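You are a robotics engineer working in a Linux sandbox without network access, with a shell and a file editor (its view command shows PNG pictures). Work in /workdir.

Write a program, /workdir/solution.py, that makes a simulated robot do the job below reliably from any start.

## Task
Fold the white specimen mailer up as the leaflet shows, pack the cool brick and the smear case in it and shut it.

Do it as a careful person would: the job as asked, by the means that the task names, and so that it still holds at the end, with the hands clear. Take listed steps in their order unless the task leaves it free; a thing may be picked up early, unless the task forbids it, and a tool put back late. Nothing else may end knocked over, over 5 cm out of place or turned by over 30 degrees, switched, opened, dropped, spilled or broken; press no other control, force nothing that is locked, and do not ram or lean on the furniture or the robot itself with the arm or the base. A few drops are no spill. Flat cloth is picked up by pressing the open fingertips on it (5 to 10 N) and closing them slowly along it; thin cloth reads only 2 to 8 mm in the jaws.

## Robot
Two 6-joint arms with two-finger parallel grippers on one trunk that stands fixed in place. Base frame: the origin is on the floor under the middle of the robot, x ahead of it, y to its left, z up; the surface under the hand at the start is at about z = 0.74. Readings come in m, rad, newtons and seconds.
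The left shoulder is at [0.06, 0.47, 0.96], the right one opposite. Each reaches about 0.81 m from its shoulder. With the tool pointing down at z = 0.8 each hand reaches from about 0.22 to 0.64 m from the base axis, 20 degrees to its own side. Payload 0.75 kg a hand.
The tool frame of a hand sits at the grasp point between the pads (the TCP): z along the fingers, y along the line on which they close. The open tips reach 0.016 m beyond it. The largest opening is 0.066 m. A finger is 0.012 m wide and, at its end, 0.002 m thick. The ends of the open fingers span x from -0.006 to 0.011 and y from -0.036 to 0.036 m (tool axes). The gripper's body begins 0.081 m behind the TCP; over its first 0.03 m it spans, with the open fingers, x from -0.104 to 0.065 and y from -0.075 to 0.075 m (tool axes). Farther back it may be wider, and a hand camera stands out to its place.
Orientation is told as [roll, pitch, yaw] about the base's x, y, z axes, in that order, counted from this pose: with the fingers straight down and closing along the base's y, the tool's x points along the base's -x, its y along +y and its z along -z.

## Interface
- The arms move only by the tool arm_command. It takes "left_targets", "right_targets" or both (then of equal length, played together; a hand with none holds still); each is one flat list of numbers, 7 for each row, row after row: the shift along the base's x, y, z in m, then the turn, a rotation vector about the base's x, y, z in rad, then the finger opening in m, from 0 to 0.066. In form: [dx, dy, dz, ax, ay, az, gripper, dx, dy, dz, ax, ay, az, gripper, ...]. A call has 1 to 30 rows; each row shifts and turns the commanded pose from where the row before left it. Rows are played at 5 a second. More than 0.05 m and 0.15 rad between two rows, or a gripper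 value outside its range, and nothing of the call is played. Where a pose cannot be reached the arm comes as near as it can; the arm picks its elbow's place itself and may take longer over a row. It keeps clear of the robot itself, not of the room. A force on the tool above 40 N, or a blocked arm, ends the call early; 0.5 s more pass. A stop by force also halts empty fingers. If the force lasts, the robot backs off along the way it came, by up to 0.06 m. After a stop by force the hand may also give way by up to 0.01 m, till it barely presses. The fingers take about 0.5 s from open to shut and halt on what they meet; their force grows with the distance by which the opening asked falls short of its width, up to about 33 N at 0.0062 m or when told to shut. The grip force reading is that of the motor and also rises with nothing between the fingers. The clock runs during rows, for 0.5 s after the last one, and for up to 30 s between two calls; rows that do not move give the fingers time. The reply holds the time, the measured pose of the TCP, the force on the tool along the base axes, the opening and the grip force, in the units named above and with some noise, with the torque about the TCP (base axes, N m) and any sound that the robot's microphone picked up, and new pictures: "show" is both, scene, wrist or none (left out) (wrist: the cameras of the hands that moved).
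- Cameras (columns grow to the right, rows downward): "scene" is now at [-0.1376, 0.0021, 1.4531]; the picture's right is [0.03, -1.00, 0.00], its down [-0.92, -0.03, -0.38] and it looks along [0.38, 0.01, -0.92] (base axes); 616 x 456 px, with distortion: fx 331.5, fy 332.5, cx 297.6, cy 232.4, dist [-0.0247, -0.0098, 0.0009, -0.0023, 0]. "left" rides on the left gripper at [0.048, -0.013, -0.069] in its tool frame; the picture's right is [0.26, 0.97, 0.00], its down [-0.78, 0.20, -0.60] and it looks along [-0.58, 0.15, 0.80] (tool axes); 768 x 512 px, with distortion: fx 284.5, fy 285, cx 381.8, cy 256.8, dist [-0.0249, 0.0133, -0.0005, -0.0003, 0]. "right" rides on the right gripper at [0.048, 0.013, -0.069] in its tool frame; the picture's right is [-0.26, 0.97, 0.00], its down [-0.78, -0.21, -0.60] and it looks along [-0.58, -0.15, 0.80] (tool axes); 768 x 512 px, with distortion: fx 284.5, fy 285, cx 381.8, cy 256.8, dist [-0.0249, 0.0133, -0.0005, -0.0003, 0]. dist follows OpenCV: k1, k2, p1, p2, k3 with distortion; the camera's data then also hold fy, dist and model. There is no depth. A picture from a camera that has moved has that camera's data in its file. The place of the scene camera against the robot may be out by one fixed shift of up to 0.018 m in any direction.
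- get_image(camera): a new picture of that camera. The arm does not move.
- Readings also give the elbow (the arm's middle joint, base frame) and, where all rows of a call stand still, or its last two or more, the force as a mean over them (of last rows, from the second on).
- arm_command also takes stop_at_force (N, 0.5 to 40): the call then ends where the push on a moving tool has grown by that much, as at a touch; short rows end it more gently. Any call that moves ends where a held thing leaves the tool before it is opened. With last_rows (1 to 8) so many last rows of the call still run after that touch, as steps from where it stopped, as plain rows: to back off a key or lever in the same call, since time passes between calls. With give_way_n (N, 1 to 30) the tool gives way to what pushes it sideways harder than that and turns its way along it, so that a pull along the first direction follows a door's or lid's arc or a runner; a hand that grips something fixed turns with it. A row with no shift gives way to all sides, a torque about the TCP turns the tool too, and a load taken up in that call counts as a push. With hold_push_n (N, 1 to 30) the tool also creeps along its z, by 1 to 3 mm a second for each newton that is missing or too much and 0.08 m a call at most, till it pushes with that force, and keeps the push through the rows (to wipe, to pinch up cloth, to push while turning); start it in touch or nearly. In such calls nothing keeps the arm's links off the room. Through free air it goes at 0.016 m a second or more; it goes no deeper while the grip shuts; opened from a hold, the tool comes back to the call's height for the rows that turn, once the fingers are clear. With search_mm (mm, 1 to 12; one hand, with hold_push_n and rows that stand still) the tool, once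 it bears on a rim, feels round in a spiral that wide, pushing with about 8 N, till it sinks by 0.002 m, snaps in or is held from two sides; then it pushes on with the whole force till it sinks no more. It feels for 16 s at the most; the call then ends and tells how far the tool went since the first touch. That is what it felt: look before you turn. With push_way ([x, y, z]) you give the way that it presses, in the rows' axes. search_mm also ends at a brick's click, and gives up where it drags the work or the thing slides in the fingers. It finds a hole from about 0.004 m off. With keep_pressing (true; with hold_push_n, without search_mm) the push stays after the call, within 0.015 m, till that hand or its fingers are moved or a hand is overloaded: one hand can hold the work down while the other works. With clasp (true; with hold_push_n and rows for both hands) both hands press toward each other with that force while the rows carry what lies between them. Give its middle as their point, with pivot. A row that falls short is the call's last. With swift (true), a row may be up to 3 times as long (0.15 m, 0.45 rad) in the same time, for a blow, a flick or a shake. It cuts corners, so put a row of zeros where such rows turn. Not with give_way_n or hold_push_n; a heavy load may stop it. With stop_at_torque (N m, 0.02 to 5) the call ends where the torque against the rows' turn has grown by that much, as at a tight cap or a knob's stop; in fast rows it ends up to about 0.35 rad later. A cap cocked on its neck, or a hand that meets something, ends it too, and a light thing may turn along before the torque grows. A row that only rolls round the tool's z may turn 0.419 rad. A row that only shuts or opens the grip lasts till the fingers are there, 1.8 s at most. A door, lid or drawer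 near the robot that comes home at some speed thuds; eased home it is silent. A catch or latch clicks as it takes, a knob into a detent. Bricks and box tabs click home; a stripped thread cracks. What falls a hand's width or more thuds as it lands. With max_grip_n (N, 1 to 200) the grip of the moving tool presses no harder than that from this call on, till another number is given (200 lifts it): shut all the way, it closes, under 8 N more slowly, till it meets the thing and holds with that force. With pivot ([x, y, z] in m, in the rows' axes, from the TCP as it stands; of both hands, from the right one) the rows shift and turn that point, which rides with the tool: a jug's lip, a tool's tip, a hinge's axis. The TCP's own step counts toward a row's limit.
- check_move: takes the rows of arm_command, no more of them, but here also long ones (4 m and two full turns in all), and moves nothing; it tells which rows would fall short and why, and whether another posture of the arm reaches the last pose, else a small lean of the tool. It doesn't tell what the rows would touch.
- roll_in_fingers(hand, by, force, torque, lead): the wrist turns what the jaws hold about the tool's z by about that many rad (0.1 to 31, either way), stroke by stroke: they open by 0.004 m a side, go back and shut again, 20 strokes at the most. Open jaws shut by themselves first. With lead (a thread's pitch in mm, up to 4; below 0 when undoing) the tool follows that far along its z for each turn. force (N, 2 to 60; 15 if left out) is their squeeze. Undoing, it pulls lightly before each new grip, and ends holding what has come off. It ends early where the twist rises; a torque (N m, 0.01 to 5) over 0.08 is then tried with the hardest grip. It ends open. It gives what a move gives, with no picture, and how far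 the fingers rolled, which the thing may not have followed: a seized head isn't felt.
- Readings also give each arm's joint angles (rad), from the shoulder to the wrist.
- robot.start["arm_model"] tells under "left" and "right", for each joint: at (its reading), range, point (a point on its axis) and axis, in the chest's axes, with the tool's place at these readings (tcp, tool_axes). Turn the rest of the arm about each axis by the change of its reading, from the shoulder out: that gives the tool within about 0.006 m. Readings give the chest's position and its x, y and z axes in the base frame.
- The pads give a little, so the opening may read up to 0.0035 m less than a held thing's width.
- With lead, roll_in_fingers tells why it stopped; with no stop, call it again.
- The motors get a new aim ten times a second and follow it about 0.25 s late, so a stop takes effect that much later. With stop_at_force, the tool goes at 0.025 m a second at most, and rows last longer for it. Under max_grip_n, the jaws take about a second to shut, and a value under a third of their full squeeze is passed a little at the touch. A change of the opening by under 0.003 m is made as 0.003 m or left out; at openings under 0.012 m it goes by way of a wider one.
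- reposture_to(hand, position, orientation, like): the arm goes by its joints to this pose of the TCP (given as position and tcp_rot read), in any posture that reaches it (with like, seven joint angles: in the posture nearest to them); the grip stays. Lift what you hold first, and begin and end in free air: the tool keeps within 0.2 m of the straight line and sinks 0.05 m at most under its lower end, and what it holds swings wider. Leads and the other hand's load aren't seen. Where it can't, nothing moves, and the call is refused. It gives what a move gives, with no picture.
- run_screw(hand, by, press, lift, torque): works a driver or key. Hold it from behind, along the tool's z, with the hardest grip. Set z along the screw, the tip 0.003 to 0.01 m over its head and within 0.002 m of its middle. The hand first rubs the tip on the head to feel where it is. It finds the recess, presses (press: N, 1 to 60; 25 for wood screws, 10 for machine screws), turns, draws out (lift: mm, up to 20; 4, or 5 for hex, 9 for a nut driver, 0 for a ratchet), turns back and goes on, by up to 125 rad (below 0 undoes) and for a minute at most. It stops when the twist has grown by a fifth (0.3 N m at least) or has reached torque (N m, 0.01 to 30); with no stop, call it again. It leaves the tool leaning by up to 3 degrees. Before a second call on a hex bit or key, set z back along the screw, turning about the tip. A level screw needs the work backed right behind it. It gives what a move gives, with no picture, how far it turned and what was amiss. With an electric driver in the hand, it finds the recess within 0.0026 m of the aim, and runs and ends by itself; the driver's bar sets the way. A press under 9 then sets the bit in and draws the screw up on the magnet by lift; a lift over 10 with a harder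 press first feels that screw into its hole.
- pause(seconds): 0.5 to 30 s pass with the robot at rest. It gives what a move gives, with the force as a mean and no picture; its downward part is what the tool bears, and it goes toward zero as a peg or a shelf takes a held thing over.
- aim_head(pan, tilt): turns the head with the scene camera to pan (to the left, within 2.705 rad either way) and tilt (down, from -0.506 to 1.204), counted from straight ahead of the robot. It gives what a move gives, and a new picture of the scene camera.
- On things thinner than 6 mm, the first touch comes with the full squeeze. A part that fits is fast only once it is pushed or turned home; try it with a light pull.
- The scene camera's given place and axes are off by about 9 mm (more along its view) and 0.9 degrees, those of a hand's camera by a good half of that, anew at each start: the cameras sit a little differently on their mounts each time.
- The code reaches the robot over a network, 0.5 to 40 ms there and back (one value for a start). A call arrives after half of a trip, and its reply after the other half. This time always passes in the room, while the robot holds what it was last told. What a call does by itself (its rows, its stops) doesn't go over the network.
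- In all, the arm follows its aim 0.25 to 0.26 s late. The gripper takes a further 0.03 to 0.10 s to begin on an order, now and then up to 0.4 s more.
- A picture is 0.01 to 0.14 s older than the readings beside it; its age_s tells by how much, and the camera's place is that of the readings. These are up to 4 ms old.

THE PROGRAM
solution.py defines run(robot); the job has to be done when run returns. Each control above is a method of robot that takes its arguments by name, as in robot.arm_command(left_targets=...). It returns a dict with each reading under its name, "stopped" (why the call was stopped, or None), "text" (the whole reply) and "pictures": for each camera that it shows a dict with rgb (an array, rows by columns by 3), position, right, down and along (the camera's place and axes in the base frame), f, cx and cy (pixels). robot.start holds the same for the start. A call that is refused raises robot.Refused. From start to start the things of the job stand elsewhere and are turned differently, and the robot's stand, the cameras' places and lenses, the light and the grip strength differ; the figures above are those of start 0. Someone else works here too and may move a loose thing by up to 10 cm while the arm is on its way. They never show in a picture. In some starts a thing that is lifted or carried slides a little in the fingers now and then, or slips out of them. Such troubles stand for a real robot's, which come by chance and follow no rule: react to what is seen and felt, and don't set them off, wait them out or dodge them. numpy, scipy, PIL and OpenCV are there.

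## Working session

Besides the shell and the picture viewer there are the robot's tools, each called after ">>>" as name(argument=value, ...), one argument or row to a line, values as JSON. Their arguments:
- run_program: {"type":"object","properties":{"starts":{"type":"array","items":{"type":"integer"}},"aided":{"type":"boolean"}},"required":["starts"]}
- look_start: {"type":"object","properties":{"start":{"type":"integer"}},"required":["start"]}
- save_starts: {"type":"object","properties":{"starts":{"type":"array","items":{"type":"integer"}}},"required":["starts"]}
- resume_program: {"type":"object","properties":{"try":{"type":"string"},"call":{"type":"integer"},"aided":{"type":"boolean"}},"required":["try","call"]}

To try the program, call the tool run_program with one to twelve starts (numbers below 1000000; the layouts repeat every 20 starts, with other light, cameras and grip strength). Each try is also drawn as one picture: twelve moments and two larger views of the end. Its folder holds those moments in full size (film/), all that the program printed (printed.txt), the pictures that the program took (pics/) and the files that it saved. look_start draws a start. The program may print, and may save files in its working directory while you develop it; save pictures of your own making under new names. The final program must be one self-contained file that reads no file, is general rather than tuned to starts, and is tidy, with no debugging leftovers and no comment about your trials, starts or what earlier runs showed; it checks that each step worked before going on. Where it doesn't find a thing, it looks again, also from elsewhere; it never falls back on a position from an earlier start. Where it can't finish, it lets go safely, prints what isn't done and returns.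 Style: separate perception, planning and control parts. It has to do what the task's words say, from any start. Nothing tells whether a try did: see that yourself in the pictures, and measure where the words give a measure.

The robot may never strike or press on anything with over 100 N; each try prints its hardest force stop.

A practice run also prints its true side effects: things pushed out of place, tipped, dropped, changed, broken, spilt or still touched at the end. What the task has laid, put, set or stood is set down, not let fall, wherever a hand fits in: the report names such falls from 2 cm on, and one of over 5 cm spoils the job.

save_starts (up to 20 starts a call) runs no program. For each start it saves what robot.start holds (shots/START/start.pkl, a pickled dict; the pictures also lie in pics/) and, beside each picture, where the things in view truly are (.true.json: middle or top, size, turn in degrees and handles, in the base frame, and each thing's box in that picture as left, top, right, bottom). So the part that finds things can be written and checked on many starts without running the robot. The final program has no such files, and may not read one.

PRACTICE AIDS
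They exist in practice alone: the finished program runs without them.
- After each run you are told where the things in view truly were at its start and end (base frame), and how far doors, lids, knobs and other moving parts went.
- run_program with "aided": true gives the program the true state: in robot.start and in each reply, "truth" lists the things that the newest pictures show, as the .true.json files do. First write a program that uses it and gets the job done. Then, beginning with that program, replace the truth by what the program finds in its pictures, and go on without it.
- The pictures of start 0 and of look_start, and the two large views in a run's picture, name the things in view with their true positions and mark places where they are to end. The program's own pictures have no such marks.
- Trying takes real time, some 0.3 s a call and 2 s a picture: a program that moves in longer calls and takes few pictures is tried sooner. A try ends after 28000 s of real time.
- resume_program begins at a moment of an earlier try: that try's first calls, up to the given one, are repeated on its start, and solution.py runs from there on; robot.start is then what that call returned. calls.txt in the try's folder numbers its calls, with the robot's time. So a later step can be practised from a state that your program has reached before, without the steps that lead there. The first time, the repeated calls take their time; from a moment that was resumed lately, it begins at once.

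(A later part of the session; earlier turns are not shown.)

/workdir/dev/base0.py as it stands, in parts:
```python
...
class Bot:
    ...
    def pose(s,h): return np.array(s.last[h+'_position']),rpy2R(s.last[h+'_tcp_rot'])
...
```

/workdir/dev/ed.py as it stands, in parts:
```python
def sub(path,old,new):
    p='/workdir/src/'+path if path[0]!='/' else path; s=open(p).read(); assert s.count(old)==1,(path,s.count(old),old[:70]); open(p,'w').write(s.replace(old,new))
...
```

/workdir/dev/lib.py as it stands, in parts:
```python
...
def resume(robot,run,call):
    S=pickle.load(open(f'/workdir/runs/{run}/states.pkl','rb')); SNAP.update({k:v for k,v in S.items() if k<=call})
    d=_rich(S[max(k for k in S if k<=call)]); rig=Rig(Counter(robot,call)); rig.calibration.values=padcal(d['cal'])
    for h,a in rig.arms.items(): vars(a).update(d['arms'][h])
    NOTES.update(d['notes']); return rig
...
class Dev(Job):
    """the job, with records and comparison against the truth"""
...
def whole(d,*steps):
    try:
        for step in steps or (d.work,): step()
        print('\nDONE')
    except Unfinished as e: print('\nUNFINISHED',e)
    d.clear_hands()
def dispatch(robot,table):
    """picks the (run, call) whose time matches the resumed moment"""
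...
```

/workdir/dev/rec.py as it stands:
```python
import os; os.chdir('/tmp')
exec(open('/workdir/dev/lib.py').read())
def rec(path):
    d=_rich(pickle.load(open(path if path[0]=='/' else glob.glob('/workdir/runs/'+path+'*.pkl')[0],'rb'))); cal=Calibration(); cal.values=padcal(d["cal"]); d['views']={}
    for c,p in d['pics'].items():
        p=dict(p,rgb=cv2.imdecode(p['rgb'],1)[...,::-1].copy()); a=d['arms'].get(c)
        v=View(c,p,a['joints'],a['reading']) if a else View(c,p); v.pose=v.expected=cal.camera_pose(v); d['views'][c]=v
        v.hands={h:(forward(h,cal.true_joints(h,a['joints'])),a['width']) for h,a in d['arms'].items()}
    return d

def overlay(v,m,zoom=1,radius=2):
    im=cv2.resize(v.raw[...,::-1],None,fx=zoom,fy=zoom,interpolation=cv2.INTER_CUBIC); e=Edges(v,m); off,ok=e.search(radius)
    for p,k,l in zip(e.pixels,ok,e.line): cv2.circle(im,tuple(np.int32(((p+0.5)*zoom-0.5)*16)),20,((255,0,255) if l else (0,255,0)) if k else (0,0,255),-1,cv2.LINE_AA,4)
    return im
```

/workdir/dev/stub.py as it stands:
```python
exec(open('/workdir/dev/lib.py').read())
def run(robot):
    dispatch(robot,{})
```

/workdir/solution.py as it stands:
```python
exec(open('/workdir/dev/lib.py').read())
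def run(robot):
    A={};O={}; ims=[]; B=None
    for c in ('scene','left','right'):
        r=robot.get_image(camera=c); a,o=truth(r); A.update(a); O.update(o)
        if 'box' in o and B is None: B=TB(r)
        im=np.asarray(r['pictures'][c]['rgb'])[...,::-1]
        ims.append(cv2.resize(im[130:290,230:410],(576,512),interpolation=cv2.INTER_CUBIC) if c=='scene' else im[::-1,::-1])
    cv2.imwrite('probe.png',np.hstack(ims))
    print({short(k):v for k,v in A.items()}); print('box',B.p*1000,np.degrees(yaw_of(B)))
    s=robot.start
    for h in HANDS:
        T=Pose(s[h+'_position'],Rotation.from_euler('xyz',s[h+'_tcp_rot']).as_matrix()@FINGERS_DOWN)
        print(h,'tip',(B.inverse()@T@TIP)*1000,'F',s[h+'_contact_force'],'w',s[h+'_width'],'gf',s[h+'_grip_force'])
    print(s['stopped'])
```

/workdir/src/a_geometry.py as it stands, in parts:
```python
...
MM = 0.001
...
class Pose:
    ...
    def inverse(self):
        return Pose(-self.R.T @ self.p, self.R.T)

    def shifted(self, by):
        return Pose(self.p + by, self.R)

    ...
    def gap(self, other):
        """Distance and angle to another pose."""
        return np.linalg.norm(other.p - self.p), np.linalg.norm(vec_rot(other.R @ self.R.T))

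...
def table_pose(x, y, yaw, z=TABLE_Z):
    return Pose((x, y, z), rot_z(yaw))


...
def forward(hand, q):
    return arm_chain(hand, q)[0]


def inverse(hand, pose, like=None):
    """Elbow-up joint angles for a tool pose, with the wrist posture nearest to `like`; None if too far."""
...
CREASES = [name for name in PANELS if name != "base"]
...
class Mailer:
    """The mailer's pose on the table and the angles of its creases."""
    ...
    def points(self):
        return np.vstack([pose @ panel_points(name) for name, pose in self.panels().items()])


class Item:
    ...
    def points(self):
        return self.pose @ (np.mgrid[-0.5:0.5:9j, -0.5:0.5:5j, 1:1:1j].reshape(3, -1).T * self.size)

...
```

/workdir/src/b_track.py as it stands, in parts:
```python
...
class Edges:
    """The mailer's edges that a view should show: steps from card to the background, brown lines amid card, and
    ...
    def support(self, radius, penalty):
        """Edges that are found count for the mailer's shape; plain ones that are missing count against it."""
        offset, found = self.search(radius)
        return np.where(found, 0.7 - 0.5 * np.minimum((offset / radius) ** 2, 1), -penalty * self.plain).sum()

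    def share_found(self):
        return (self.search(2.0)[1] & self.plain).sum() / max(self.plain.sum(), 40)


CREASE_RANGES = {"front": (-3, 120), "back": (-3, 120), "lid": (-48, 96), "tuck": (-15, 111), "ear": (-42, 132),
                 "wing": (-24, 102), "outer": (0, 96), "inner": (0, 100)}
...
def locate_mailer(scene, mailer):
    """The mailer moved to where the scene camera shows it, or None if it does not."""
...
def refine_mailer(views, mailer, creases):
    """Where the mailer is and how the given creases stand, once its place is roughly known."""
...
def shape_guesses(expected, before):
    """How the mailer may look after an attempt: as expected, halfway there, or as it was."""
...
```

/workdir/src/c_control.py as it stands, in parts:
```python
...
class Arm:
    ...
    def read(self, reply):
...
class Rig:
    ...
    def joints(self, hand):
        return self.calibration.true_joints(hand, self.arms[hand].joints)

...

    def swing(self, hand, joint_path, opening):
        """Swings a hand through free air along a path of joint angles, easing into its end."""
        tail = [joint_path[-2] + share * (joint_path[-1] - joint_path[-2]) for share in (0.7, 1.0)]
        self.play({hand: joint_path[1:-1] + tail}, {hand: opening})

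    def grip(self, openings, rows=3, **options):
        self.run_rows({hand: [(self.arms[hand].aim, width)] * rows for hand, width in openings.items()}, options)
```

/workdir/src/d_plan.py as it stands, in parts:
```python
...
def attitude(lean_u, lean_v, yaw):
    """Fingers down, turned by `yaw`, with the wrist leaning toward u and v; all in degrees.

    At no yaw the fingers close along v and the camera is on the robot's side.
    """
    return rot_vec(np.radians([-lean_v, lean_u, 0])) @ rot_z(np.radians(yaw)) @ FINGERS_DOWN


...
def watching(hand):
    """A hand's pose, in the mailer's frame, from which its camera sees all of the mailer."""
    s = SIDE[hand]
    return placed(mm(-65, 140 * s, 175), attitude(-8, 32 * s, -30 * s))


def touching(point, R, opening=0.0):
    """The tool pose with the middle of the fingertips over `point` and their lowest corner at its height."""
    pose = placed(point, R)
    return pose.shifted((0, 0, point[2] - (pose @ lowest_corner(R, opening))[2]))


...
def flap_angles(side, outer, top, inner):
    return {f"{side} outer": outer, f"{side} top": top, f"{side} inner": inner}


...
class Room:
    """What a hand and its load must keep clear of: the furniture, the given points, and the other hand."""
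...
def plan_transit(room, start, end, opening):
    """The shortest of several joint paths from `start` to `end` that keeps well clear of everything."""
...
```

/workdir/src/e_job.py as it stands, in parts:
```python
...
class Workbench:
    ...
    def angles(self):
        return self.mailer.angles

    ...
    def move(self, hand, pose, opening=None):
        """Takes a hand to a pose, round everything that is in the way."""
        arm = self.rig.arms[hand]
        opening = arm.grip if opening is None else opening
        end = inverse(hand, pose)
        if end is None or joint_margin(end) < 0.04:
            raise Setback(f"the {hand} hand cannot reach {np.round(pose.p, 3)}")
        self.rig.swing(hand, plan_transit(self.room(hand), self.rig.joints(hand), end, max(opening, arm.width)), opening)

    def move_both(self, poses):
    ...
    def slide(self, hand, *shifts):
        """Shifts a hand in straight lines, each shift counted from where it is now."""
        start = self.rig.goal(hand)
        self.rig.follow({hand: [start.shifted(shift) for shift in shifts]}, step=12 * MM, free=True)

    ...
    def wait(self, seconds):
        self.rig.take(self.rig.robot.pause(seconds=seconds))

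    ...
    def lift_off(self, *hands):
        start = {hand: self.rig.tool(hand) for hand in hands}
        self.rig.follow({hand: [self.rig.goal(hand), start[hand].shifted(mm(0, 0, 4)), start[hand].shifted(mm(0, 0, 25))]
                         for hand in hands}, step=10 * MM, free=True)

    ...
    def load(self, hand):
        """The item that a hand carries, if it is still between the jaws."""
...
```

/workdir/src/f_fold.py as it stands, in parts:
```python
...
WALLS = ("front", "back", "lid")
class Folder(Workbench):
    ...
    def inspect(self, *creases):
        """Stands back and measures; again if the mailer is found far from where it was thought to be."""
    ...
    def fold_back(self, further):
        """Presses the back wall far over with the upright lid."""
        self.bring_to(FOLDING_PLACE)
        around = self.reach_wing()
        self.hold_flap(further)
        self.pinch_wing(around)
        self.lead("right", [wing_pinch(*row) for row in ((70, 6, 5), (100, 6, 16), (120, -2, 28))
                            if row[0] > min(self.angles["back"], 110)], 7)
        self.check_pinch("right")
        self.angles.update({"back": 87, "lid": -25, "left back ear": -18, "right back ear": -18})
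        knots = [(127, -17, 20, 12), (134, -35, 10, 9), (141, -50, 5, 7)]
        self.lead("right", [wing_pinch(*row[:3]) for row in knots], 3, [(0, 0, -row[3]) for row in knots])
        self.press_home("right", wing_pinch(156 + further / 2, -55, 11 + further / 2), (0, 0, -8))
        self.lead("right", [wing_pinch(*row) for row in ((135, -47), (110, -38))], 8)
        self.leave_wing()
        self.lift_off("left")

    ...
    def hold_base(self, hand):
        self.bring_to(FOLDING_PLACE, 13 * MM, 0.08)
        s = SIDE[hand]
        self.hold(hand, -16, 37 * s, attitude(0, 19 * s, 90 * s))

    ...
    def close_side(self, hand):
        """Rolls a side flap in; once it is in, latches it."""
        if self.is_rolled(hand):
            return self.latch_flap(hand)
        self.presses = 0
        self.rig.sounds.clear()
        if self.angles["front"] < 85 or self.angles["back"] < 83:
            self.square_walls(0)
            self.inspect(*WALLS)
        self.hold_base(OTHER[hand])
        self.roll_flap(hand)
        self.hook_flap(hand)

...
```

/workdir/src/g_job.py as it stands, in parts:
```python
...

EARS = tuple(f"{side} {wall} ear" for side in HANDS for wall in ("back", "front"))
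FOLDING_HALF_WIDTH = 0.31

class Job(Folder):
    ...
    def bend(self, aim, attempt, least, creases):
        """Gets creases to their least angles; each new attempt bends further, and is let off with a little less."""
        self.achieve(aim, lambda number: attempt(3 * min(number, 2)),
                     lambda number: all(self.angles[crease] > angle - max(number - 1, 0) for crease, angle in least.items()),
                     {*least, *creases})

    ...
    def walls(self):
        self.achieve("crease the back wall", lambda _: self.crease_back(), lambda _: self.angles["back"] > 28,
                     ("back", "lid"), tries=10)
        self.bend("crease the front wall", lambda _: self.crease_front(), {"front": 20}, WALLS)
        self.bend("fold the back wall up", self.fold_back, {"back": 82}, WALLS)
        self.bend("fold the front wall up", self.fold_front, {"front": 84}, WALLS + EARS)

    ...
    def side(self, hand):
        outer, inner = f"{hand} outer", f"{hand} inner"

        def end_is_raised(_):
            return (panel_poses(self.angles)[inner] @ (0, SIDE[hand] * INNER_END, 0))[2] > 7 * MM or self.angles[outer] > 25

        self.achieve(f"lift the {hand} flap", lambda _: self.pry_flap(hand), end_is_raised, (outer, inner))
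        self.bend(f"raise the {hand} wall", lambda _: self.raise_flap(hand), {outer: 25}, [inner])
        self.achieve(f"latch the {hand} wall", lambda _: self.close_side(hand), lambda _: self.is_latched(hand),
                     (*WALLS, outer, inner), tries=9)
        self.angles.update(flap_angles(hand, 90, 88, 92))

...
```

```bash
cd /workdir && cat > /tmp/t1.py <<'E'
exec(open('/workdir/dev/rec.py').read())
for hand in HANDS:
  s=SIDE[hand]
  for x,y,yaw in ((0.405,0,0),(0.398,0.005,0.04),(0.412,-0.006,-0.04)):
    A=dict.fromkeys(CREASES,0.0); A.update(front=88,back=89,lid=-30,**{e:90 for e in EARS})
    if hand=='right': A.update(flap_angles('right',90,88,92))
    m=Mailer(table_pose(x,y,yaw),A)
    o=OTHER[hand]
    room=Room(hand,m.points(),inverse(o,m.pose@watching(o)),OPEN)
    start=m.pose@touching(mm(-16,37*s,CARD/MM),attitude(0,19*s,90*s)).shifted(mm(0,0,25))
    path=plan_transit(room,inverse(hand,start),inverse(hand,m.pose@watching(hand)),OPEN)
    print(hand,len(path))
    for q in path[:9]: print('   ',(m.pose.inverse()@forward(hand,q)@TIP*1000).round(),round(room.gap(q,0)*1000,1),round(room.gap(q,OPEN)*1000,1))
E
python3 /tmp/t1.py
```

```text
left 22
    [-16.  37.  30.] 16.0 -10.1
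    [-17.  40.  39.] 18.3 -6.7
    [-18.  44.  48.] 19.2 -3.3
    [-20.  48.  56.] 20.8 -0.6
    [-21.  52.  65.] 22.0 2.4
    [-23.  56.  73.] 24.2 5.9
    [-24.  61.  81.] 23.9 10.9
    [-26.  65.  89.] 28.0 15.3
    [-28.  70.  97.] 28.9 21.9
left 21
    [-16.  37.  30.] 16.0 -10.1
    [-17.  41.  39.] 18.6 -6.6
    [-19.  44.  49.] 19.5 -3.1
    [-20.  48.  58.] 21.4 -0.3
    [-22.  52.  67.] 23.1 2.8
    [-24.  57.  76.] 24.5 7.6
    [-25.  61.  84.] 25.8 13.2
    [-28.  66.  92.] 28.5 18.4
    [-30.  71. 100.] 29.4 24.1
left 22
    [-16.  37.  30.] 16.0 -10.1
    [-17.  41.  39.] 18.4 -6.7
    [-18.  44.  47.] 18.8 -3.2
    [-19.  48.  56.] 20.3 -0.6
    [-21.  52.  64.] 21.9 2.3
    [-22.  57.  73.] 23.5 5.7
    [-24.  61.  81.] 24.5 10.7
    [-26.  66.  89.] 27.8 15.0
    [-28.  71.  96.] 28.6 21.5
right 22
    [-16. -37.  30.] 15.3 -10.1
    [-17. -40.  39.] 14.5 -6.7
    [-18. -44.  48.] 14.7 -3.3
    [-20. -48.  56.] 16.2 -0.6
    [-21. -52.  65.] 18.7 2.4
    [-23. -56.  73.] 21.1 5.9
    [-24. -61.  81.] 23.6 10.9
    [-26. -65.  89.] 25.0 13.9
    [-28. -70.  97.] 26.5 19.9
right 22
    [-16. -37.  30.] 15.3 -10.1
    [-17. -41.  39.] 14.3 -6.7
    [-18. -44.  47.] 14.4 -3.2
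    [-19. -48.  56.] 15.9 -0.6
    [-21. -52.  65.] 18.3 2.4
    [-22. -57.  73.] 21.0 5.9
    [-24. -61.  81.] 23.0 10.8
    [-26. -66.  89.] 24.4 13.6
    [-28. -71.  97.] 25.9 19.9
right 21
    [-16. -37.  30.] 15.3 -10.1
    [-17. -41.  39.] 14.5 -6.6
    [-18. -44.  49.] 14.9 -3.1
    [-20. -48.  58.] 16.6 -0.3
    [-22. -53.  67.] 19.3 2.8
    [-23. -57.  75.] 22.3 7.6
    [-25. -62.  84.] 24.6 11.8
    [-27. -66.  92.] 26.1 15.3
    [-30. -71. 100.] 26.9 23.2
```

>>> resume_program(
  try="095_start314",
  call=307,
  aided=true,
)

```text
start 314: the program ran to its end; ended at 771 s after 3 calls; force stops 0; side effects: none; picture: runs/101_start314/film.png
truly, at the start (base frame, m): white specimen mailer middle [0.302, 0.115, 0.741], turned -104.0 degrees; cool brick middle [0.361, 0.418, 0.748], turned -9.0 degrees; white specimen mailer inside top [0.306, 0.114, 0.743], turned -104.0 degrees; smear case middle [0.296, -0.358, 0.748], turned -58.0 degrees; white specimen mailer left inner wall middle [0.347, 0.302, 0.741], turned to 0.0 degrees (shut 90.0, open 0.0); white specimen mailer left wall top middle [0.339, 0.271, 0.741], turned to 0.0 degrees (shut 90.0, open 0.0); white specimen mailer right wall top middle [0.264, -0.04, 0.741], turned to 0.0 degrees (shut 90.0, open 0.0); white specimen mailer right outer wall middle [0.272, -0.009, 0.741], turned to -0.0 degrees (shut 90.0, open 0.0); white specimen mailer left back ear middle [0.412, 0.212, 0.741], turned to 0.0 degrees (shut 90.0, open 0.0); white specimen mailer right inner wall middle [0.257, -0.071, 0.741], turned to 0.0 degrees (shut 90.0, open 0.0); white specimen mailer right back ear middle [0.356, -0.021, 0.741], turned to 0.0 degrees (shut 90.0, open 0.0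); white specimen mailer left outer wall middle [0.332, 0.239, 0.741], turned to -0.0 degrees (shut 90.0, open 0.0); white specimen mailer right front ear middle [0.192, 0.018, 0.741], turned to -0.0 degrees (shut 90.0, open 0.0); white specimen mailer left lid wing middle [0.493, 0.181, 0.741], turned to 0.0 degrees (shut 90.0, open 0.0); white specimen mailer right lid wing middle [0.442, -0.03, 0.741], turned to 0.0 degrees (shut 90.0, open 0.0); white specimen mailer back wall middle [0.385, 0.095, 0.741], turned to -0.0 degrees (shut 90.0, open 0.0)
truly, at the end (base frame, m): white specimen mailer middle [0.406, -0.001, 0.741], turned -91.0 degrees; cool brick middle [0.361, 0.418, 0.748], turned -9.0 degrees; white specimen mailer inside top [0.41, -0.001, 0.743], turned -91.0 degrees; smear case middle [0.356, -0.441, 0.748], turned -90.0 degrees; white specimen mailer right inner wall middle [0.404, -0.191, 0.753], turned to 19.6 degrees (shut 90.0, open 0.0); white specimen mailer front wall middle [0.349, 0.0, 0.77], turned to 87.4 degrees (shut 90.0, open 0.0); white specimen mailer right wall top middle [0.404, -0.161, 0.742], turned to 3.1 degrees (shut 90.0, open 0.0); white specimen mailer back wall middle [0.463, -0.002, 0.771], turned to 89.3 degrees (shut 90.0, open 0.0); white specimen mailer left outer wall middle [0.408, 0.126, 0.742], turned to 0.0 degrees (shut 90.0, open 0.0); white specimen mailer right outer wall middle [0.405, -0.129, 0.742], turned to 0.0 degrees (shut 90.0, open 0.0); white specimen mailer left wall top middle [0.409, 0.159, 0.742], turned to -0.4 degrees (shut 90.0, open 0.0); white specimen mailer right front ear middle [0.372, -0.095, 0.77], turned to 90.7 degrees (shut 90.0, open 0.0); white specimen mailer right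 back ear middle [0.437, -0.096, 0.769], turned to 91.3 degrees (shut 90.0, open 0.0); white specimen mailer lid middle [0.492, -0.003, 0.846], turned to -30.7 degrees (shut 90.0, open 0.0); white specimen mailer left lid wing middle [0.494, 0.106, 0.847], turned to -0.0 degrees (shut 90.0, open 0.0); white specimen mailer right lid wing middle [0.491, -0.111, 0.847], turned to 1.5 degrees (shut 90.0, open 0.0)
truly, parts that move: white specimen mailer left inner wall turns from 90 (shut) to 0 (open) degrees: 0 at the start, 0 to 0 on the way, 0 at the end; white specimen mailer left wall top turns from 90 (shut) to 0 (open) degrees: 0 at the start, -0.4 to 0 on the way, -0.4 at the end; white specimen mailer right wall top turns from 90 (shut) to 0 (open) degrees: 0 at the start, 0 to 16.8 on the way, 3.1 at the end; white specimen mailer right outer wall turns from 90 (shut) to 0 (open) degrees: -0 at the start, -0 to -0 on the way, 0 at the end; white specimen mailer left back ear turns from 90 (shut) to 0 (open) degrees: 0 at the start, 0 to 91.3 on the way, 91.3 at the end; white specimen mailer right inner wall turns from 90 (shut) to 0 (open) degrees: 0 at the start, -0.1 to 43.4 on the way, 19.6 at the end; white specimen mailer right back ear turns from 90 (shut) to 0 (open) degrees: 0 at the start, 0 to 91.3 on the way, 91.3 at the end; white specimen mailer left outer wall turns from 90 (shut) to 0 (open) degrees: -0 at the start, -0 to -0 on the way, 0 at the end
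{'LFE': 90.1, 'RI': 19.6, 'front': 87.4, 'LBE': 91.3, 'RT': 3.1, 'back': 89.3, 'LO': 0.0, 'RO': 0.0, 'LT': -0.4, 'RFE': 90.7, 'RBE': 91.3, 'lid': -30.7, 'LW': -0.0, 'RW': 1.5}
box [406.4  -1.4 740. ] -0.8085685781476898
left tip [-19.49  38.8   27.87] F [3.3, -2.4, -3.3] w 0.0 gf 22.1
right tip [  -3.86 -209.6    53.15] F [3.1, 1.4, -2.2] w 0.0399 gf 0.2
None
```

```bash
cd /workdir && cat dev/ed.py && python3 - <<'E'
exec(open('/workdir/dev/ed.py').read())
sub('src/e_job.py','''        """Takes a hand to a pose, round everything that is in the way."""
        arm = self.rig.arms[hand]
''','''        """Takes a hand to a pose, round everything that is in the way; the jaws widen only once they have room."""
        arm, room = self.rig.arms[hand], self.room(hand)
''')
sub('src/e_job.py','''        self.rig.swing(hand, plan_transit(self.room(hand), self.rig.joints(hand), end, max(opening, arm.width)), opening)
''','''        path = plan_transit(room, self.rig.joints(hand), end, max(opening, arm.width))
        cramped = takewhile(lambda q: opening > arm.grip and room.gap(q, opening) < 8 * MM, path[:-3])
        self.rig.swing(hand, path, [arm.grip for _ in cramped] + [opening])
''')
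sub('src/c_control.py','''    def swing(self, hand, joint_path, opening):''','''    def swing(self, hand, joint_path, openings):''')
sub('src/c_control.py','''tail}, {hand: opening})''','''tail}, {hand: openings})''')
E
grep -n "^from\|^import" src/a_geometry.py; grep -n "swing" dev/*.py src/*.py
cat > /tmp/t2.py <<'E'
import glob,pickle
for f in sorted(glob.glob('/workdir/runs/0[89]*/m_*.pkl')):
    d=pickle.load(open(f,'rb')); a=d['prior']['angles']
    if a['back']==87 and a['lid']==-25 and 'back' in d['creases']:
        A=d['A']; print(f[14:-4],{k:A.get(k) for k in ('front','back','lid','left back ear','right back ear','right wing','left wing','tuck')},'before' in d and round(d['before']['back']))
E
python3 /tmp/t2.py
```

```text
def sub(path,old,new):
    p='/workdir/src/'+path if path[0]!='/' else path; s=open(p).read(); assert s.count(old)==1,(path,s.count(old),old[:70]); open(p,'w').write(s.replace(old,new))
def between(path,start,end,new):
    """replace from `start` up to (not including) `end`; end None = end of file"""
    p='/workdir/src/'+path if path[0]!='/' else path; s=open(p).read(); assert s.count(start)==1,(path,s.count(start),start); a=s.index(start); b=len(s) if end is None else s.index(end,a+1); open(p,'w').write(s[:a]+new+s[b:])
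2:import re
3:from contextlib import suppress
4:from functools import cached_property, lru_cache
5:from itertools import product
7:import cv2
8:import numpy as np
9:from scipy.optimize import least_squares
10:from scipy.spatial import ConvexHull
11:from scipy.spatial.transform import Rotation
src/c_control.py:230:    def swing(self, hand, joint_path, opening):
src/e_job.py:109:        self.rig.swing(hand, plan_transit(self.room(hand), self.rig.joints(hand), end, max(opening, arm.width)), opening)
082_start0/m_195 {'front': None, 'back': None, 'lid': None, 'left back ear': -10.4, 'right back ear': -10.4, 'right wing': 0.2, 'left wing': 0.0, 'tuck': None} 37
082_start0/m_234 {'front': None, 'back': None, 'lid': None, 'left back ear': -32.4, 'right back ear': -32.4, 'right wing': -1.4, 'left wing': 0.0, 'tuck': None} 81
082_start10/m_241 {'front': None, 'back': None, 'lid': None, 'left back ear': -12.5, 'right back ear': -12.5, 'right wing': -0.1, 'left wing': -0.1, 'tuck': None} 36
082_start10/m_279 {'front': None, 'back': None, 'lid': None, 'left back ear': -21.4, 'right back ear': -21.4, 'right wing': -0.9, 'left wing': -0.1, 'tuck': None} 82
082_start4/m_215 {'front': None, 'back': None, 'lid': None, 'left back ear': -15.6, 'right back ear': -15.6, 'right wing': 0.3, 'left wing': -0.1, 'tuck': None} 36
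082_start7/m_217 {'front': None, 'back': None, 'lid': None, 'left back ear': -7.5, 'right back ear': -7.5, 'right wing': -0.1, 'left wing': -0.0, 'tuck': None} 36
082_start7/m_256 {'front': None, 'back': None, 'lid': None, 'left back ear': -20.3, 'right back ear': -20.4, 'right wing': -1.1, 'left wing': -0.0, 'tuck': None} 79
086_start1/m_247 {'front': None, 'back': None, 'lid': None, 'left back ear': -31.8, 'right back ear': -31.8, 'right wing': -1.4, 'left wing': -0.1, 'tuck': None} 36
086_start10/m_234 {'front': None, 'back': None, 'lid': None, 'left back ear': -18.5, 'right back ear': -18.5, 'right wing': -0.9, 'left wing': -0.0, 'tuck': None} 37
086_start13/m_206 {'front': None, 'back': None, 'lid': None, 'left back ear': -13.0, 'right back ear': -13.0, 'right wing': -1.0, 'left wing': -0.0, 'tuck': None} 37
086_start15/m_246 {'front': None, 'back': None, 'lid': None, 'left back ear': -15.8, 'right back ear': -15.8, 'right wing': -0.3, 'left wing': -0.1, 'tuck': None} 36
086_start8/m_233 {'front': None, 'back': None, 'lid': None, 'left back ear': -15.9, 'right back ear': -15.9, 'right wing': 0.2, 'left wing': 0.0, 'tuck': None} 36
087_start11/m_226 {'front': None, 'back': None, 'lid': None, 'left back ear': -22.0, 'right back ear': -22.0, 'right wing': -1.2, 'left wing': -0.1, 'tuck': None} 36
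087_start14/m_172 {'front': None, 'back': None, 'lid': None, 'left back ear': -34.0, 'right back ear': -34.0, 'right wing': -1.5, 'left wing': -0.0, 'tuck': None} 37
087_start2/m_235 {'front': None, 'back': None, 'lid': None, 'left back ear': -25.2, 'right back ear': -25.2, 'right wing': -0.8, 'left wing': 0.3, 'tuck': None} 36
087_start5/m_190 {'front': None, 'back': None, 'lid': None, 'left back ear': -32.6, 'right back ear': -32.6, 'right wing': -1.3, 'left wing': 0.0, 'tuck': None} 37
087_start6/m_201 {'front': None, 'back': None, 'lid': None, 'left back ear': -31.7, 'right back ear': -31.7, 'right wing': -1.4, 'left wing': -0.1, 'tuck': None} 36
087_start9/m_186 {'front': None, 'back': None, 'lid': None, 'left back ear': -27.7, 'right back ear': -27.7, 'right wing': -1.4, 'left wing': -0.0, 'tuck': None} 36
089_start112/m_184 {'front': None, 'back': None, 'lid': None, 'left back ear': -24.9, 'right back ear': -24.9, 'right wing': -1.4, 'left wing': -0.0, 'tuck': None} 37
089_start127/m_217 {'front': None, 'back': None, 'lid': None, 'left back ear': -26.2, 'right back ear': -26.2, 'right wing': -1.3, 'left wing': -0.1, 'tuck': None} 36
094_start201/m_203 {'front': None, 'back': None, 'lid': None, 'left back ear': -16.2, 'right back ear': -16.2, 'right wing': -0.5, 'left wing': -0.1, 'tuck': None} 37
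094_start207/m_219 {'front': None, 'back': None, 'lid': None, 'left back ear': -33.3, 'right back ear': -33.3, 'right wing': -1.2, 'left wing': -0.1, 'tuck': None} 38
094_start208/m_199 {'front': None, 'back': None, 'lid': None, 'left back ear': -35.0, 'right back ear': -35.0, 'right wing': -1.4, 'left wing': -0.0, 'tuck': None} 36
094_start208/m_240 {'front': None, 'back': None, 'lid': None, 'left back ear': -44.6, 'right back ear': -44.6, 'right wing': -1.0, 'left wing': -0.0, 'tuck': None} 78
094_start210/m_206 {'front': None, 'back': None, 'lid': None, 'left back ear': -24.0, 'right back ear': -24.0, 'right wing': -0.8, 'left wing': -0.1, 'tuck': None} 37
094_start212/m_186 {'front': None, 'back': None, 'lid': None, 'left back ear': -28.7, 'right back ear': -28.7, 'right wing': -1.3, 'left wing': -0.0, 'tuck': None} 36
094_start213/m_235 {'front': None, 'back': None, 'lid': None, 'left back ear': -31.2, 'right back ear': -31.2, 'right wing': -1.3, 'left wing': -0.1, 'tuck': None} 37
094_start215/m_211 {'front': None, 'back': None, 'lid': None, 'left back ear': -23.3, 'right back ear': -23.3, 'right wing': -1.1, 'left wing': -0.1, 'tuck': None} 36
094_start216/m_187 {'front': None, 'back': None, 'lid': None, 'left back ear': -23.4, 'right back ear': -23.4, 'right wing': -1.0, 'left wing': 0.0, 'tuck': None} 36
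096_start302/m_191 {'front': None, 'back': None, 'lid': None, 'left back ear': -31.4, 'right back ear': -31.4, 'right wing': -1.2, 'left wing': -0.1, 'tuck': None} 37
096_start302/m_226 {'front': None, 'back': None, 'lid': None, 'left back ear': -31.4, 'right back ear': -31.4, 'right wing': -1.3, 'left wing': -0.1, 'tuck': None} 50
096_start314/m_172 {'front': None, 'back': None, 'lid': None, 'left back ear': -30.4, 'right back ear': -30.4, 'right wing': -1.4, 'left wing': -0.0, 'tuck': None} 37Traceback (most recent call last):
  File "<stdin>", line 2, in <module>
  File "<string>", line 2, in sub
FileNotFoundError: [Errno 2] No such file or directory: '/workdir/src/src/e_job.py'
```

```bash
cd /workdir && python3 - <<'E'
exec(open('/workdir/dev/ed.py').read())
sub('e_job.py','''        """Takes a hand to a pose, round everything that is in the way."""
        arm = self.rig.arms[hand]
''','''        """Takes a hand to a pose, round everything that is in the way; the jaws widen only once they have room."""
        arm, room = self.rig.arms[hand], self.room(hand)
''')
sub('e_job.py','''        self.rig.swing(hand, plan_transit(self.room(hand), self.rig.joints(hand), end, max(opening, arm.width)), opening)
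''','''        path = plan_transit(room, self.rig.joints(hand), end, max(opening, arm.width))
        cramped = takewhile(lambda q: opening > arm.grip and room.gap(q, opening) < 8 * MM, path[:-3])
        self.rig.swing(hand, path, [arm.grip for _ in cramped] + [opening])
''')
sub('c_control.py','''    def swing(self, hand, joint_path, opening):''','''    def swing(self, hand, joint_path, openings):''')
sub('c_control.py','''tail}, {hand: opening})''','''tail}, {hand: openings})''')
sub('a_geometry.py','from itertools import product','from itertools import product, takewhile')
E
cat > dev/vback.py <<'E'
"""fits from each guess after fold_back"""
import sys,time
exec(open('/workdir/dev/rec.py').read())
from multiprocessing import Pool
def one(f):
    d=rec(f); V=[d['views'][c] for c in ('scene','left','right') if c in d['views']]
    out=f[14:-4]+f" ear {d['A'].get('left back ear')}"
    for C,prior in ((list(WALLS),{}),(list(WALLS)+['left back ear','right back ear'],{'lid':-29,'left back ear':-26,'right back ear':-26})):
        m0=Mailer(d['prior']['pose'],{**d['prior']['angles'],**prior}); out+='\n    '
        for g in shape_guesses(m0,d['before']):
            V[0].pose=V[0].expected
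            m=refine_mailer(V,locate_mailer(V[0],g) or g,sorted(C,key=CREASES.index))
            out+=f" | {m.angles['back']:.0f} {m.angles['lid']:.0f} {m.angles['left back ear']:.0f} {m.angles['right back ear']:.0f} s{np.mean([Edges(v,m).share_found() for v in V]):.3f} u{sum(Edges(v,m).support(2.0,1.2) for v in V):.0f}"
    return out
files=[]
for f in sorted(glob.glob('/workdir/runs/'+sys.argv[1]+'/m_*.pkl')):
    d=pickle.load(open(f,'rb')); a=d['prior']['angles']
    if a['back']==87 and a['lid']==-25 and 'back' in d['creases']: files.append(f)
with Pool(2) as p:
    for o in p.map(one,files): print(o)
E
OMP_NUM_THREADS=1 timeout 570 python3 dev/vback.py '09*'
```

```text
094_start201/m_203 ear -16.2
     | 82 -24 -18 -18 s0.944 u356 | 82 -24 -12 -12 s0.942 u337 | 52 22 0 0 s0.877 u243
     | 83 -25 -17 -17 s0.954 u365 | 83 -25 -17 -17 s0.953 u364 | 51 23 -24 -33 s0.849 u237
094_start207/m_219 ear -33.3
     | 87 -30 -18 -18 s0.824 u230 | 87 -30 -12 -12 s0.826 u225 | 49 28 0 0 s0.823 u202
     | 88 -30 -34 -33 s0.972 u389 | 88 -30 -34 -33 s0.973 u391 | 49 29 -34 -38 s0.831 u232
094_start208/m_199 ear -35.0
     | 88 -30 -18 -18 s0.838 u238 | 50 28 -12 -12 s0.837 u219 | 88 -30 0 0 s0.860 u237
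     | 88 -30 -35 -35 s0.950 u375 | 88 -30 -35 -35 s0.948 u374 | 88 -30 -35 -35 s0.950 u375
094_start208/m_240 ear -44.6
     | 93 -36 -18 -18 s0.822 u233 | 92 -36 -12 -12 s0.839 u241 | 92 -36 0 0 s0.861 u246
     | 93 -36 -45 -44 s0.968 u402 | 47 34 -38 -52 s0.842 u245 | 93 -36 -45 -44 s0.966 u401
094_start210/m_206 ear -24.0
     | 85 -28 -18 -18 s0.901 u304 | 85 -28 -12 -12 s0.847 u248 | 51 26 0 0 s0.831 u204
     | 85 -28 -25 -24 s0.970 u385 | 85 -28 -25 -24 s0.970 u385 | 50 26 -30 -54 s0.837 u228
094_start212/m_186 ear -28.7
     | 86 -29 -18 -18 s0.852 u272 | 86 -29 -12 -12 s0.835 u250 | 18 6 0 0 s0.795 u162
     | 86 -29 -29 -28 s0.970 u419 | 86 -29 -29 -28 s0.970 u419 | 4 43 24 25 s0.741 u132
094_start213/m_235 ear -31.2
     | 87 -30 -18 -18 s0.824 u223 | 87 -30 -12 -12 s0.823 u217 | 25 1 0 0 s0.756 u114
     | 87 -30 -32 -31 s0.970 u389 | 87 -30 -32 -31 s0.970 u389 | -0 -13 27 27 s0.728 u99
094_start215/m_211 ear -23.3
     | 85 -28 -18 -18 s0.923 u341 | 85 -28 -12 -12 s0.866 u272 | 17 11 0 0 s0.769 u141
     | 85 -28 -24 -23 s0.958 u395 | 85 -28 -24 -23 s0.958 u395 | 6 40 21 20 s0.747 u131
094_start216/m_187 ear -23.4
     | 85 -28 -18 -18 s0.940 u361 | 84 -28 -12 -12 s0.891 u302 | 84 -27 0 0 s0.877 u276
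     | 85 -28 -24 -23 s0.968 u403 | 85 -28 -24 -23 s0.968 u403 | 85 -28 -24 -23 s0.968 u403
096_start302/m_191 ear -31.4
     | 87 -30 -18 -18 s0.813 u221 | 50 29 -12 -12 s0.825 u205 | 27 -6 0 0 s0.775 u115
     | 87 -30 -32 -31 s0.966 u389 | 87 -30 -32 -31 s0.966 u389 | -6 1 25 -26 s0.724 u88
096_start302/m_226 ear -31.4
     | 88 -28 -18 -18 s0.820 u227 | 88 -28 -16 -16 s0.811 u218 | 53 26 -12 -12 s0.816 u201
     | 88 -28 -32 -30 s0.969 u394 | 88 -28 -32 -30 s0.969 u394 | 53 27 -33 -35 s0.819 u222
096_start314/m_172 ear -30.4
     | 86 -28 -18 -18 s0.832 u228 | 87 -29 -12 -12 s0.832 u222 | 22 -3 0 0 s0.789 u120
     | 87 -29 -31 -30 s0.980 u386 | 87 -29 -31 -30 s0.980 u386 | 11 17 31 22 s0.745 u117
```

```bash
cd /workdir && cat > /tmp/t3.py <<'E'
import glob,pickle,collections,numpy as np,sys
def short(n): return ''.join(w[0] for w in n.split()).upper() if ' ' in n else n
T=collections.defaultdict(lambda:collections.defaultdict(list))
for f in sorted(glob.glob('/workdir/runs/'+sys.argv[1]+'/m_*.pkl')):
    d=pickle.load(open(f,'rb')); a=d['prior']['angles']; A=d['A']
    stage=sum([a['back']>20,a['front']>20,a['back']>70,a['front']>70,a['left back ear']>50,a['right back ear']>50,a['right inner']>5,a['right outer']>30,a['right outer']>80,a['left inner']>5,a['left outer']>30,a['left outer']>80,a['tuck']>30,a['right wing']>30,a['left wing']>30,a['lid']>60])
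    key=(stage,' '.join(sorted(map(short,d['creases']))))
    T[key]['n'].append(0)
    for c in A:
        if c not in d['creases'] and not (c.endswith('top') and c.replace('top','inner') in d['creases']): T[key][short(c)].append(A[c]-a[c])
for key in sorted(T):
    print(key,len(T[key]['n']),{c:(round(min(v)),round(max(v))) for c,v in T[key].items() if np.abs(v).max()>3})
E
python3 /tmp/t3.py '094_*'
```

```text
(0, '') 12 {}
(0, 'back lid') 26 {}
(np.int64(1), '') 8 {}
(1, 'back lid') 8 {}
(np.int64(2), 'back front lid') 8 {}
(np.int64(3), '') 8 {'RBE': (-35, 2), 'LBE': (-35, 2)}
(np.int64(3), 'back front lid') 9 {'RBE': (-27, 2), 'LBE': (-27, 2)}
(np.int64(4), 'LBE LFE RBE RFE back front lid') 8 {}
(np.int64(5), 'LBE LFE back front lid') 8 {}
(np.int64(6), 'RBE RFE back front lid') 8 {}
(np.int64(6), 'back front lid') 8 {}
(np.int64(7), 'RI RO') 8 {}
(np.int64(8), 'RI RO') 8 {}
(np.int64(9), 'RI RO back front lid') 16 {}
(np.int64(10), 'LI LO') 8 {'RT': (5, 6), 'RI': (-6, -6)}
(np.int64(11), '') 5 {'LI': (-10, 0), 'RT': (4, 5), 'LT': (-2, 9), 'RI': (-5, -5)}
(np.int64(11), 'LI LO') 8 {'RT': (5, 6), 'RI': (-6, -6)}
(np.int64(12), '') 22 {'RT': (3, 6), 'RI': (-6, -4), 'lid': (-10, 1), 'LT': (5, 7), 'LI': (-7, -6)}
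(np.int64(12), 'LI LO back front lid') 16 {'RT': (4, 6), 'RI': (-6, -5)}
(np.int64(12), 'back front lid') 17 {'RT': (4, 6), 'LT': (5, 7), 'RI': (-6, -5), 'LI': (-7, -6)}
(np.int64(12), 'lid tuck') 2 {'LT': (3, 5), 'RT': (4, 4), 'LI': (-5, -4), 'RI': (-4, -4)}
(np.int64(13), '') 2 {'LT': (5, 6), 'RT': (4, 4), 'LI': (-6, -6), 'RI': (-5, -4)}
(np.int64(13), 'lid tuck') 8 {'LT': (3, 6), 'RT': (3, 5), 'LI': (-6, -3), 'RI': (-6, -4)}
(np.int64(14), 'RW lid') 8 {'LT': (2, 5), 'RT': (3, 4), 'LI': (-6, -3), 'RI': (-5, -4)}
(np.int64(15), 'LW lid') 8 {'LT': (2, 5), 'RT': (2, 4), 'LI': (-6, -3), 'RI': (-4, -2)}
(np.int64(16), 'back front lid tuck') 8 {'RT': (2, 4), 'LT': (2, 5), 'RI': (-4, -2), 'LI': (-6, -3)}
```

```bash
cd /workdir && python3 - <<'E'
exec(open('/workdir/dev/ed.py').read())
sub('g_job.py','''{"back": 82}, WALLS)
        self.bend("fold the front''','''{"back": 82}, WALLS + BACK_EARS)
        self.bend("fold the front''')
sub('g_job.py','''EARS = tuple(f"{side} {wall} ear" for side in HANDS for wall in ("back", "front"))
''','''BACK_EARS = ("left back ear", "right back ear")
EARS = BACK_EARS + ("left front ear", "right front ear")
''')
sub('g_job.py','''{outer: 25}, [inner])''','''{outer: 25}, (*WALLS, inner))''')
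sub('f_fold.py','''{"back": 87, "lid": -25, "left back ear": -18, "right back ear": -18}''','''{"back": 87, "lid": -29, "left back ear": -26, "right back ear": -26}''')
sub('f_fold.py','''        if self.angles["front"] < 85 or self.angles["back"] < 83:
''','''        if self.angles["left outer"] < 10 and (self.angles["front"] < 85 or self.angles["back"] < 83):
''')
sub('b_track.py','"ear": (-42, 132)','"ear": (-54, 132)')
E
cat dev/dry.py dev/edge.sh
```

```text
"""dry run of solution.py on a kinematic stand-in: python3 dev/dry.py"""
import os,sys,time; os.makedirs('/tmp/dry',exist_ok=True); os.chdir('/tmp/dry')
G={'__name__':'dry'}; exec(compile(open(sys.argv[1] if len(sys.argv)>1 else '/workdir/solution.py').read(),'solution.py','exec'),G); globals().update({k:v for k,v in G.items() if k!='__name__'})
class Mock:
    class Refused(Exception): pass
    def __init__(s): s.pose={h:parked(h) for h in HANDS}; s.w={h:OPEN for h in HANDS}; s.q={h:None for h in HANDS}; s.t=0; s.start=s.reply()
    def reply(s,**k):
        r=dict(time_s=s.t,stopped=None,text='',truth=[],pictures={},**k)
        for h in HANDS:
            q=inverse(h,s.pose[h],s.q[h]); s.q[h]=q
            r.update({h+'_position':s.pose[h].p,h+'_tcp_rot':Rotation.from_matrix(s.pose[h].R@FINGERS_DOWN).as_euler('xyz'),h+'_joint angles':np.insert(q,2,0),h+'_width':max(s.w[h],0.002),h+'_contact_force':np.zeros(3),h+'_torque':np.zeros(3),h+'_grip_force':0})
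        return r
    def arm_command(s,**k):
        for h in HANDS:
            for row in np.reshape(k.get(h+'_targets',[]),(-1,7)):
                assert np.linalg.norm(row[:3])<=0.05 and np.linalg.norm(row[3:6])<=0.15
                s.pose[h]=Pose(s.pose[h].p+row[:3],rot_vec(row[3:6])@s.pose[h].R); s.w[h]=row[6]; s.q[h]=inverse(h,s.pose[h],s.q[h])
        s.t+=1; return s.reply()
    def pause(s,**k): return s.reply()
    def aim_head(s,**k): return s.reply()
m=Mock()
Arm.softness=lambda s:1.0; Arm.SAG=Arm.DRAG=Arm.DRAG_BY_LOAD=np.zeros(6); Arm.STIFFNESS=np.full(6,1e9)
def adopt(rig):
    for h,a in rig.arms.items():
        m.pose[h]=a.aim; m.w[h]=a.grip; m.q[h]=None
    rig.take(m.reply())
    for a in rig.arms.values(): a.restart()
_res,_load=G['resume'],G['load']
def resume2(*a): rig=_res(*a); adopt(rig); return rig
def load2(*a): rig,k=_load(*a); adopt(rig); return rig,k
G['resume'],G['load']=resume2,load2
G['snap']=G['tell']=lambda *a,**k:None
Dev.measure=Dev.confirm_place=Dev.look_at=Dev.st=Dev.note=lambda *a,**k:None
L0=eval(os.environ.get('LAYOUT','((0.3375,0.004,0.04),(0.305,0.377,-2.0),(0.434,-0.285,2.06))'))
def find(s,it): it.pose=table_pose(*L0[1+s.items.index(it)])
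def _sv(s): s.mailer=Mailer(table_pose(*L0[0],0.7404))
Dev.survey=_sv; Dev.find=find; Rig.look=lambda s,c:None
Dev.load=lambda s,h:next((i for i in s.items if i.hand==h),None)
_latch=Dev.latch_flap
def latch(s,h): s.rig.sounds+=['click']*2; _latch(s,h)
Dev.latch_flap=latch
_play=Rig.play
def play(s,paths,grips=None,*a,**k):
    import traceback
    where=[f'{f.name}:{f.lineno}' for f in traceback.extract_stack() if ('solution' in f.filename or 'job' in f.filename or '/f_' in f.filename or '/g_' in f.filename) and f.name not in('lead','move')][-2:]; names=' '.join(where)
    for h,p in paths.items():
        g=np.broadcast_to((grips or {}).get(h,s.arms[h].grip),len(p)); q=np.array(p); msg=[]
        if q[:,4].min()<0.22: msg.append(f'pitch {q[:,4].min():.2f}')
        if min(map(joint_margin,q))<0.1: msg.append(f'margin {min(map(joint_margin,q)):.2f} {q[np.argmin(list(map(joint_margin,q)))]}')
        far=max(np.linalg.norm(forward(h,x)@(0,0,-0.2)-shoulder(h)) for x in q)
        if far>0.585: msg.append(f'reach {far:.3f}')
        o=OTHER[h]; og=[]
        for i,(x,w) in enumerate(zip(q,g)):
            T=forward(h,x); S=T@np.vstack([b.skin for b in hand_solids(h,round(w*1000))[2:]]); A=hand_skin(h,T,w)
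            oq=paths[o][min(i,len(paths[o])-1)] if o in paths else s.joints(o); L=forward(o,oq).inverse()@A
            og.append((S[:,2].min()-0.74,np.maximum(A[:,0]-PLATFORM_FRONT,A[:,2]-PLATFORM_TOP).min(),((LEAFLET_FOOT-A[:,0])*0.87+(A[:,2]-0.74)*0.48).min(),min(b.distances(L).min() for b in hand_solids(o,round(s.arms[o].grip*1000)))-0.012))
        for n,v in zip(('table','platform','leaflet','hand'),np.min(og,0)):
            if v<0.007: msg.append(f'{n} {v*1000:.0f}')
        N=G['NOTES']
        if callable(N.get('B')) and N['B']() is not None:
            cl=box_cloud(N['A']()); Bi=N['B']().inverse(); W={}
            for x,w in list(zip(q,g))[::2]+[(q[-1],g[-1])]:
                for kk,v in gaps(h,Bi@forward(h,x),w*1000,cl,0.4).items():
                    if "/" in kk and kk.split("/")[1] not in ("table","platform") and (kk[0]!="f" or kk.split('/')[1] in ('lid','tuck','RW','LW') and 'wing' not in names and 'lid' not in names and 'back' not in names and 'square' not in names): W[kk]=min(W.get(kk,99),v)
            msg+=[f'{k}={v:.0f}' for k,v in W.items() if v<5]
        if msg: print('\n  !',names,h,*msg,end='')
    return _play(s,paths,grips,*a,**k)
Rig.play=play
_sp=Rig.solve_path
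def sp(s,hand,poses):
    try: return _sp(s,hand,poses)
    except Unfinished:
        q=s.joints(hand); print("  from",q)
        for p in poses[::max(1,len(poses)//6)]+poses[-1:]:
            q=inverse(hand,p,q); print("    ",p.p.round(3),q)
        raise
Rig.solve_path=sp
if os.environ.get('SEED'):
    seed=int(os.environ['SEED']); rng=np.random.default_rng(seed)
    def bring(s,place,distance=Dev.bring_to.__defaults__[0],angle=Dev.bring_to.__defaults__[1]):
        a=seed//2*np.pi/4; s.mailer.pose=table_pose(place[0]+distance*np.cos(a),place[1]+distance*np.sin(a),place[2]+angle*(1 if seed%2 else -1),0.7404)
        if s.angles['lid']<-5: s.angles['lid']=rng.choice(getattr(s,'lids',[-46,-24]))
    _cl=Dev.closing
    def cl(s): s.angles['lid']=-40; _cl(s)
    Dev.closing=cl
    if os.environ.get('ONLY'):
        def only(s):
            s.survey(); s.angles.update({c:90 for c in CREASES if c.split()[-1] not in ('wing','tuck')}); s.closing()
        Dev.work=only
    Dev.bring_to=bring
t=time.time(); G['run'](m); print('dry ok',m.t,'calls',round(time.time()-t,1),'s')
#!/bin/bash
# dry runs with the mailer at the rim of what bring_to lets pass
cd /workdir; seq 0 15 | OMP_NUM_THREADS=1 xargs -P2 -I{} sh -c 'SEED={} python3 dev/dry.py > /tmp/edge{}.txt 2>&1'
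for i in $(seq 0 15); do grep -E "body|lump|cam|wrist|hand|platform|leaflet|table|margin|pitch|reach |Error|line|UNF" /tmp/edge$i.txt | sed "s/^/$i /"; done
```

```bash
cd /workdir && cp dev/stub.py solution.py && python3 dev/dry.py 2>&1 | grep -E "hand|platform|leaflet|table|margin|pitch|reach |dry|Error|line|UNF|DONE"; cat > dev/x_square.py <<'E'
exec(open('/workdir/dev/lib.py').read())
def go(d):
    d.hold_base('left'); d.lift_off('left'); d.slide('left',mm(-3,0,0)); d.rig.grip({'left':OPEN}); d.wait(3); d.rig.grip({'left':0.0})
    d.inspect('right outer','right inner')
    close=d.close_side; first=[1]
    def forced(h):
        if first: first.pop(); d.angles['back']=82; d.angles['front']=min(d.angles['front'],83)
        close(h)
    d.close_side=forced
    whole(d,lambda:d.side('right'))
def run(robot):
    if not robot.start['time_s']: return go(Dev(resume(robot,'096_start314',285)))
    dispatch(robot,{('096_start314',285):go})
E
cp dev/x_square.py solution.py; python3 dev/dry.py 2>&1 | cut -c1-200 | head -50
```

```text
  ! hold:206 land:183 left platform 5
  ! land:186 press:180 left platform 4
  ! crease_front:167 lift_off:230 left platform 4
  File "/workdir/dev/dry.py", line 91, in <module>
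    t=time.time(); G['run'](m); print('dry ok',m.t,'calls',round(time.time()-t,1),'s')
  File "solution.py", line 3, in run
  File "<string>", line 186, in dispatch
  File "<string>", line 174, in whole
  File "/workdir/src/g_job.py", line 87, in work
  File "/workdir/src/g_job.py", line 66, in side
    self.achieve(f"lift the {hand} flap", lambda _: self.pry_flap(hand), end_is_raised, (outer, inner))
  File "<string>", line 159, in achieve
  File "/workdir/src/g_job.py", line 29, in achieve
  File "/workdir/src/f_fold.py", line 25, in inspect
  File "/workdir/src/e_job.py", line 120, in stand_back
    self.move_both({hand: self.mailer.pose @ watching(hand) for hand in hands})
  File "/workdir/src/e_job.py", line 117, in move_both
    self.move(hand, poses[hand], None if self.load(hand) else OPEN)
  File "/workdir/src/e_job.py", line 111, in move
    self.rig.swing(hand, path, [arm.grip for _ in cramped] + [opening])
  File "/workdir/src/c_control.py", line 233, in swing
    self.play({hand: joint_path[1:-1] + tail}, {hand: openings})
  File "/workdir/dev/dry.py", line 47, in play
ValueError: operands could not be broadcast together with remapped shapes [original->remapped]: (7,)  and requested shape (22,)
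Traceback (most recent call last):
  File "/workdir/dev/dry.py", line 91, in <module>
    t=time.time(); G['run'](m); print('dry ok',m.t,'calls',round(time.time()-t,1),'s')
                   ~~~~~~~~^^^
  File "solution.py", line 12, in run
    if not robot.start['time_s']: return go(Dev(resume(robot,'096_start314',285)))
                                         ~~^^^^^^^^^^^^^^^^^^^^^^^^^^^^^^^^^^^^^^^
  File "solution.py", line 4, in go
    d.inspect('right outer','right inner')
    ~~~~~~~~~^^^^^^^^^^^^^^^^^^^^^^^^^^^^^
  File "/workdir/src/f_fold.py", line 25, in inspect
    self.stand_back(*HANDS)
    ~~~~~~~~~~~~~~~^^^^^^^^
  File "/workdir/src/e_job.py", line 120, in stand_back
    self.move_both({hand: self.mailer.pose @ watching(hand) for hand in hands})
    ~~~~~~~~~~~~~~^^^^^^^^^^^^^^^^^^^^^^^^^^^^^^^^^^^^^^^^^^^^^^^^^^^^^^^^^^^^^
  File "/workdir/src/e_job.py", line 117, in move_both
    self.move(hand, poses[hand], None if self.load(hand) else OPEN)
    ~~~~~~~~~^^^^^^^^^^^^^^^^^^^^^^^^^^^^^^^^^^^^^^^^^^^^^^^^^^^^^^
  File "/workdir/src/e_job.py", line 111, in move
    self.rig.swing(hand, path, [arm.grip for _ in cramped] + [opening])
    ~~~~~~~~~~~~~~^^^^^^^^^^^^^^^^^^^^^^^^^^^^^^^^^^^^^^^^^^^^^^^^^^^^^
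  File "/workdir/src/c_control.py", line 233, in swing
    self.play({hand: joint_path[1:-1] + tail}, {hand: openings})
    ~~~~~~~~~^^^^^^^^^^^^^^^^^^^^^^^^^^^^^^^^^^^^^^^^^^^^^^^^^^^
  File "/workdir/dev/dry.py", line 47, in play
    g=np.broadcast_to((grips or {}).get(h,s.arms[h].grip),len(p)); q=np.array(p); msg=[]
ValueError: operands could not be broadcast together with remapped shapes [original->remapped]: (7,)  and requested shape (22,)
```

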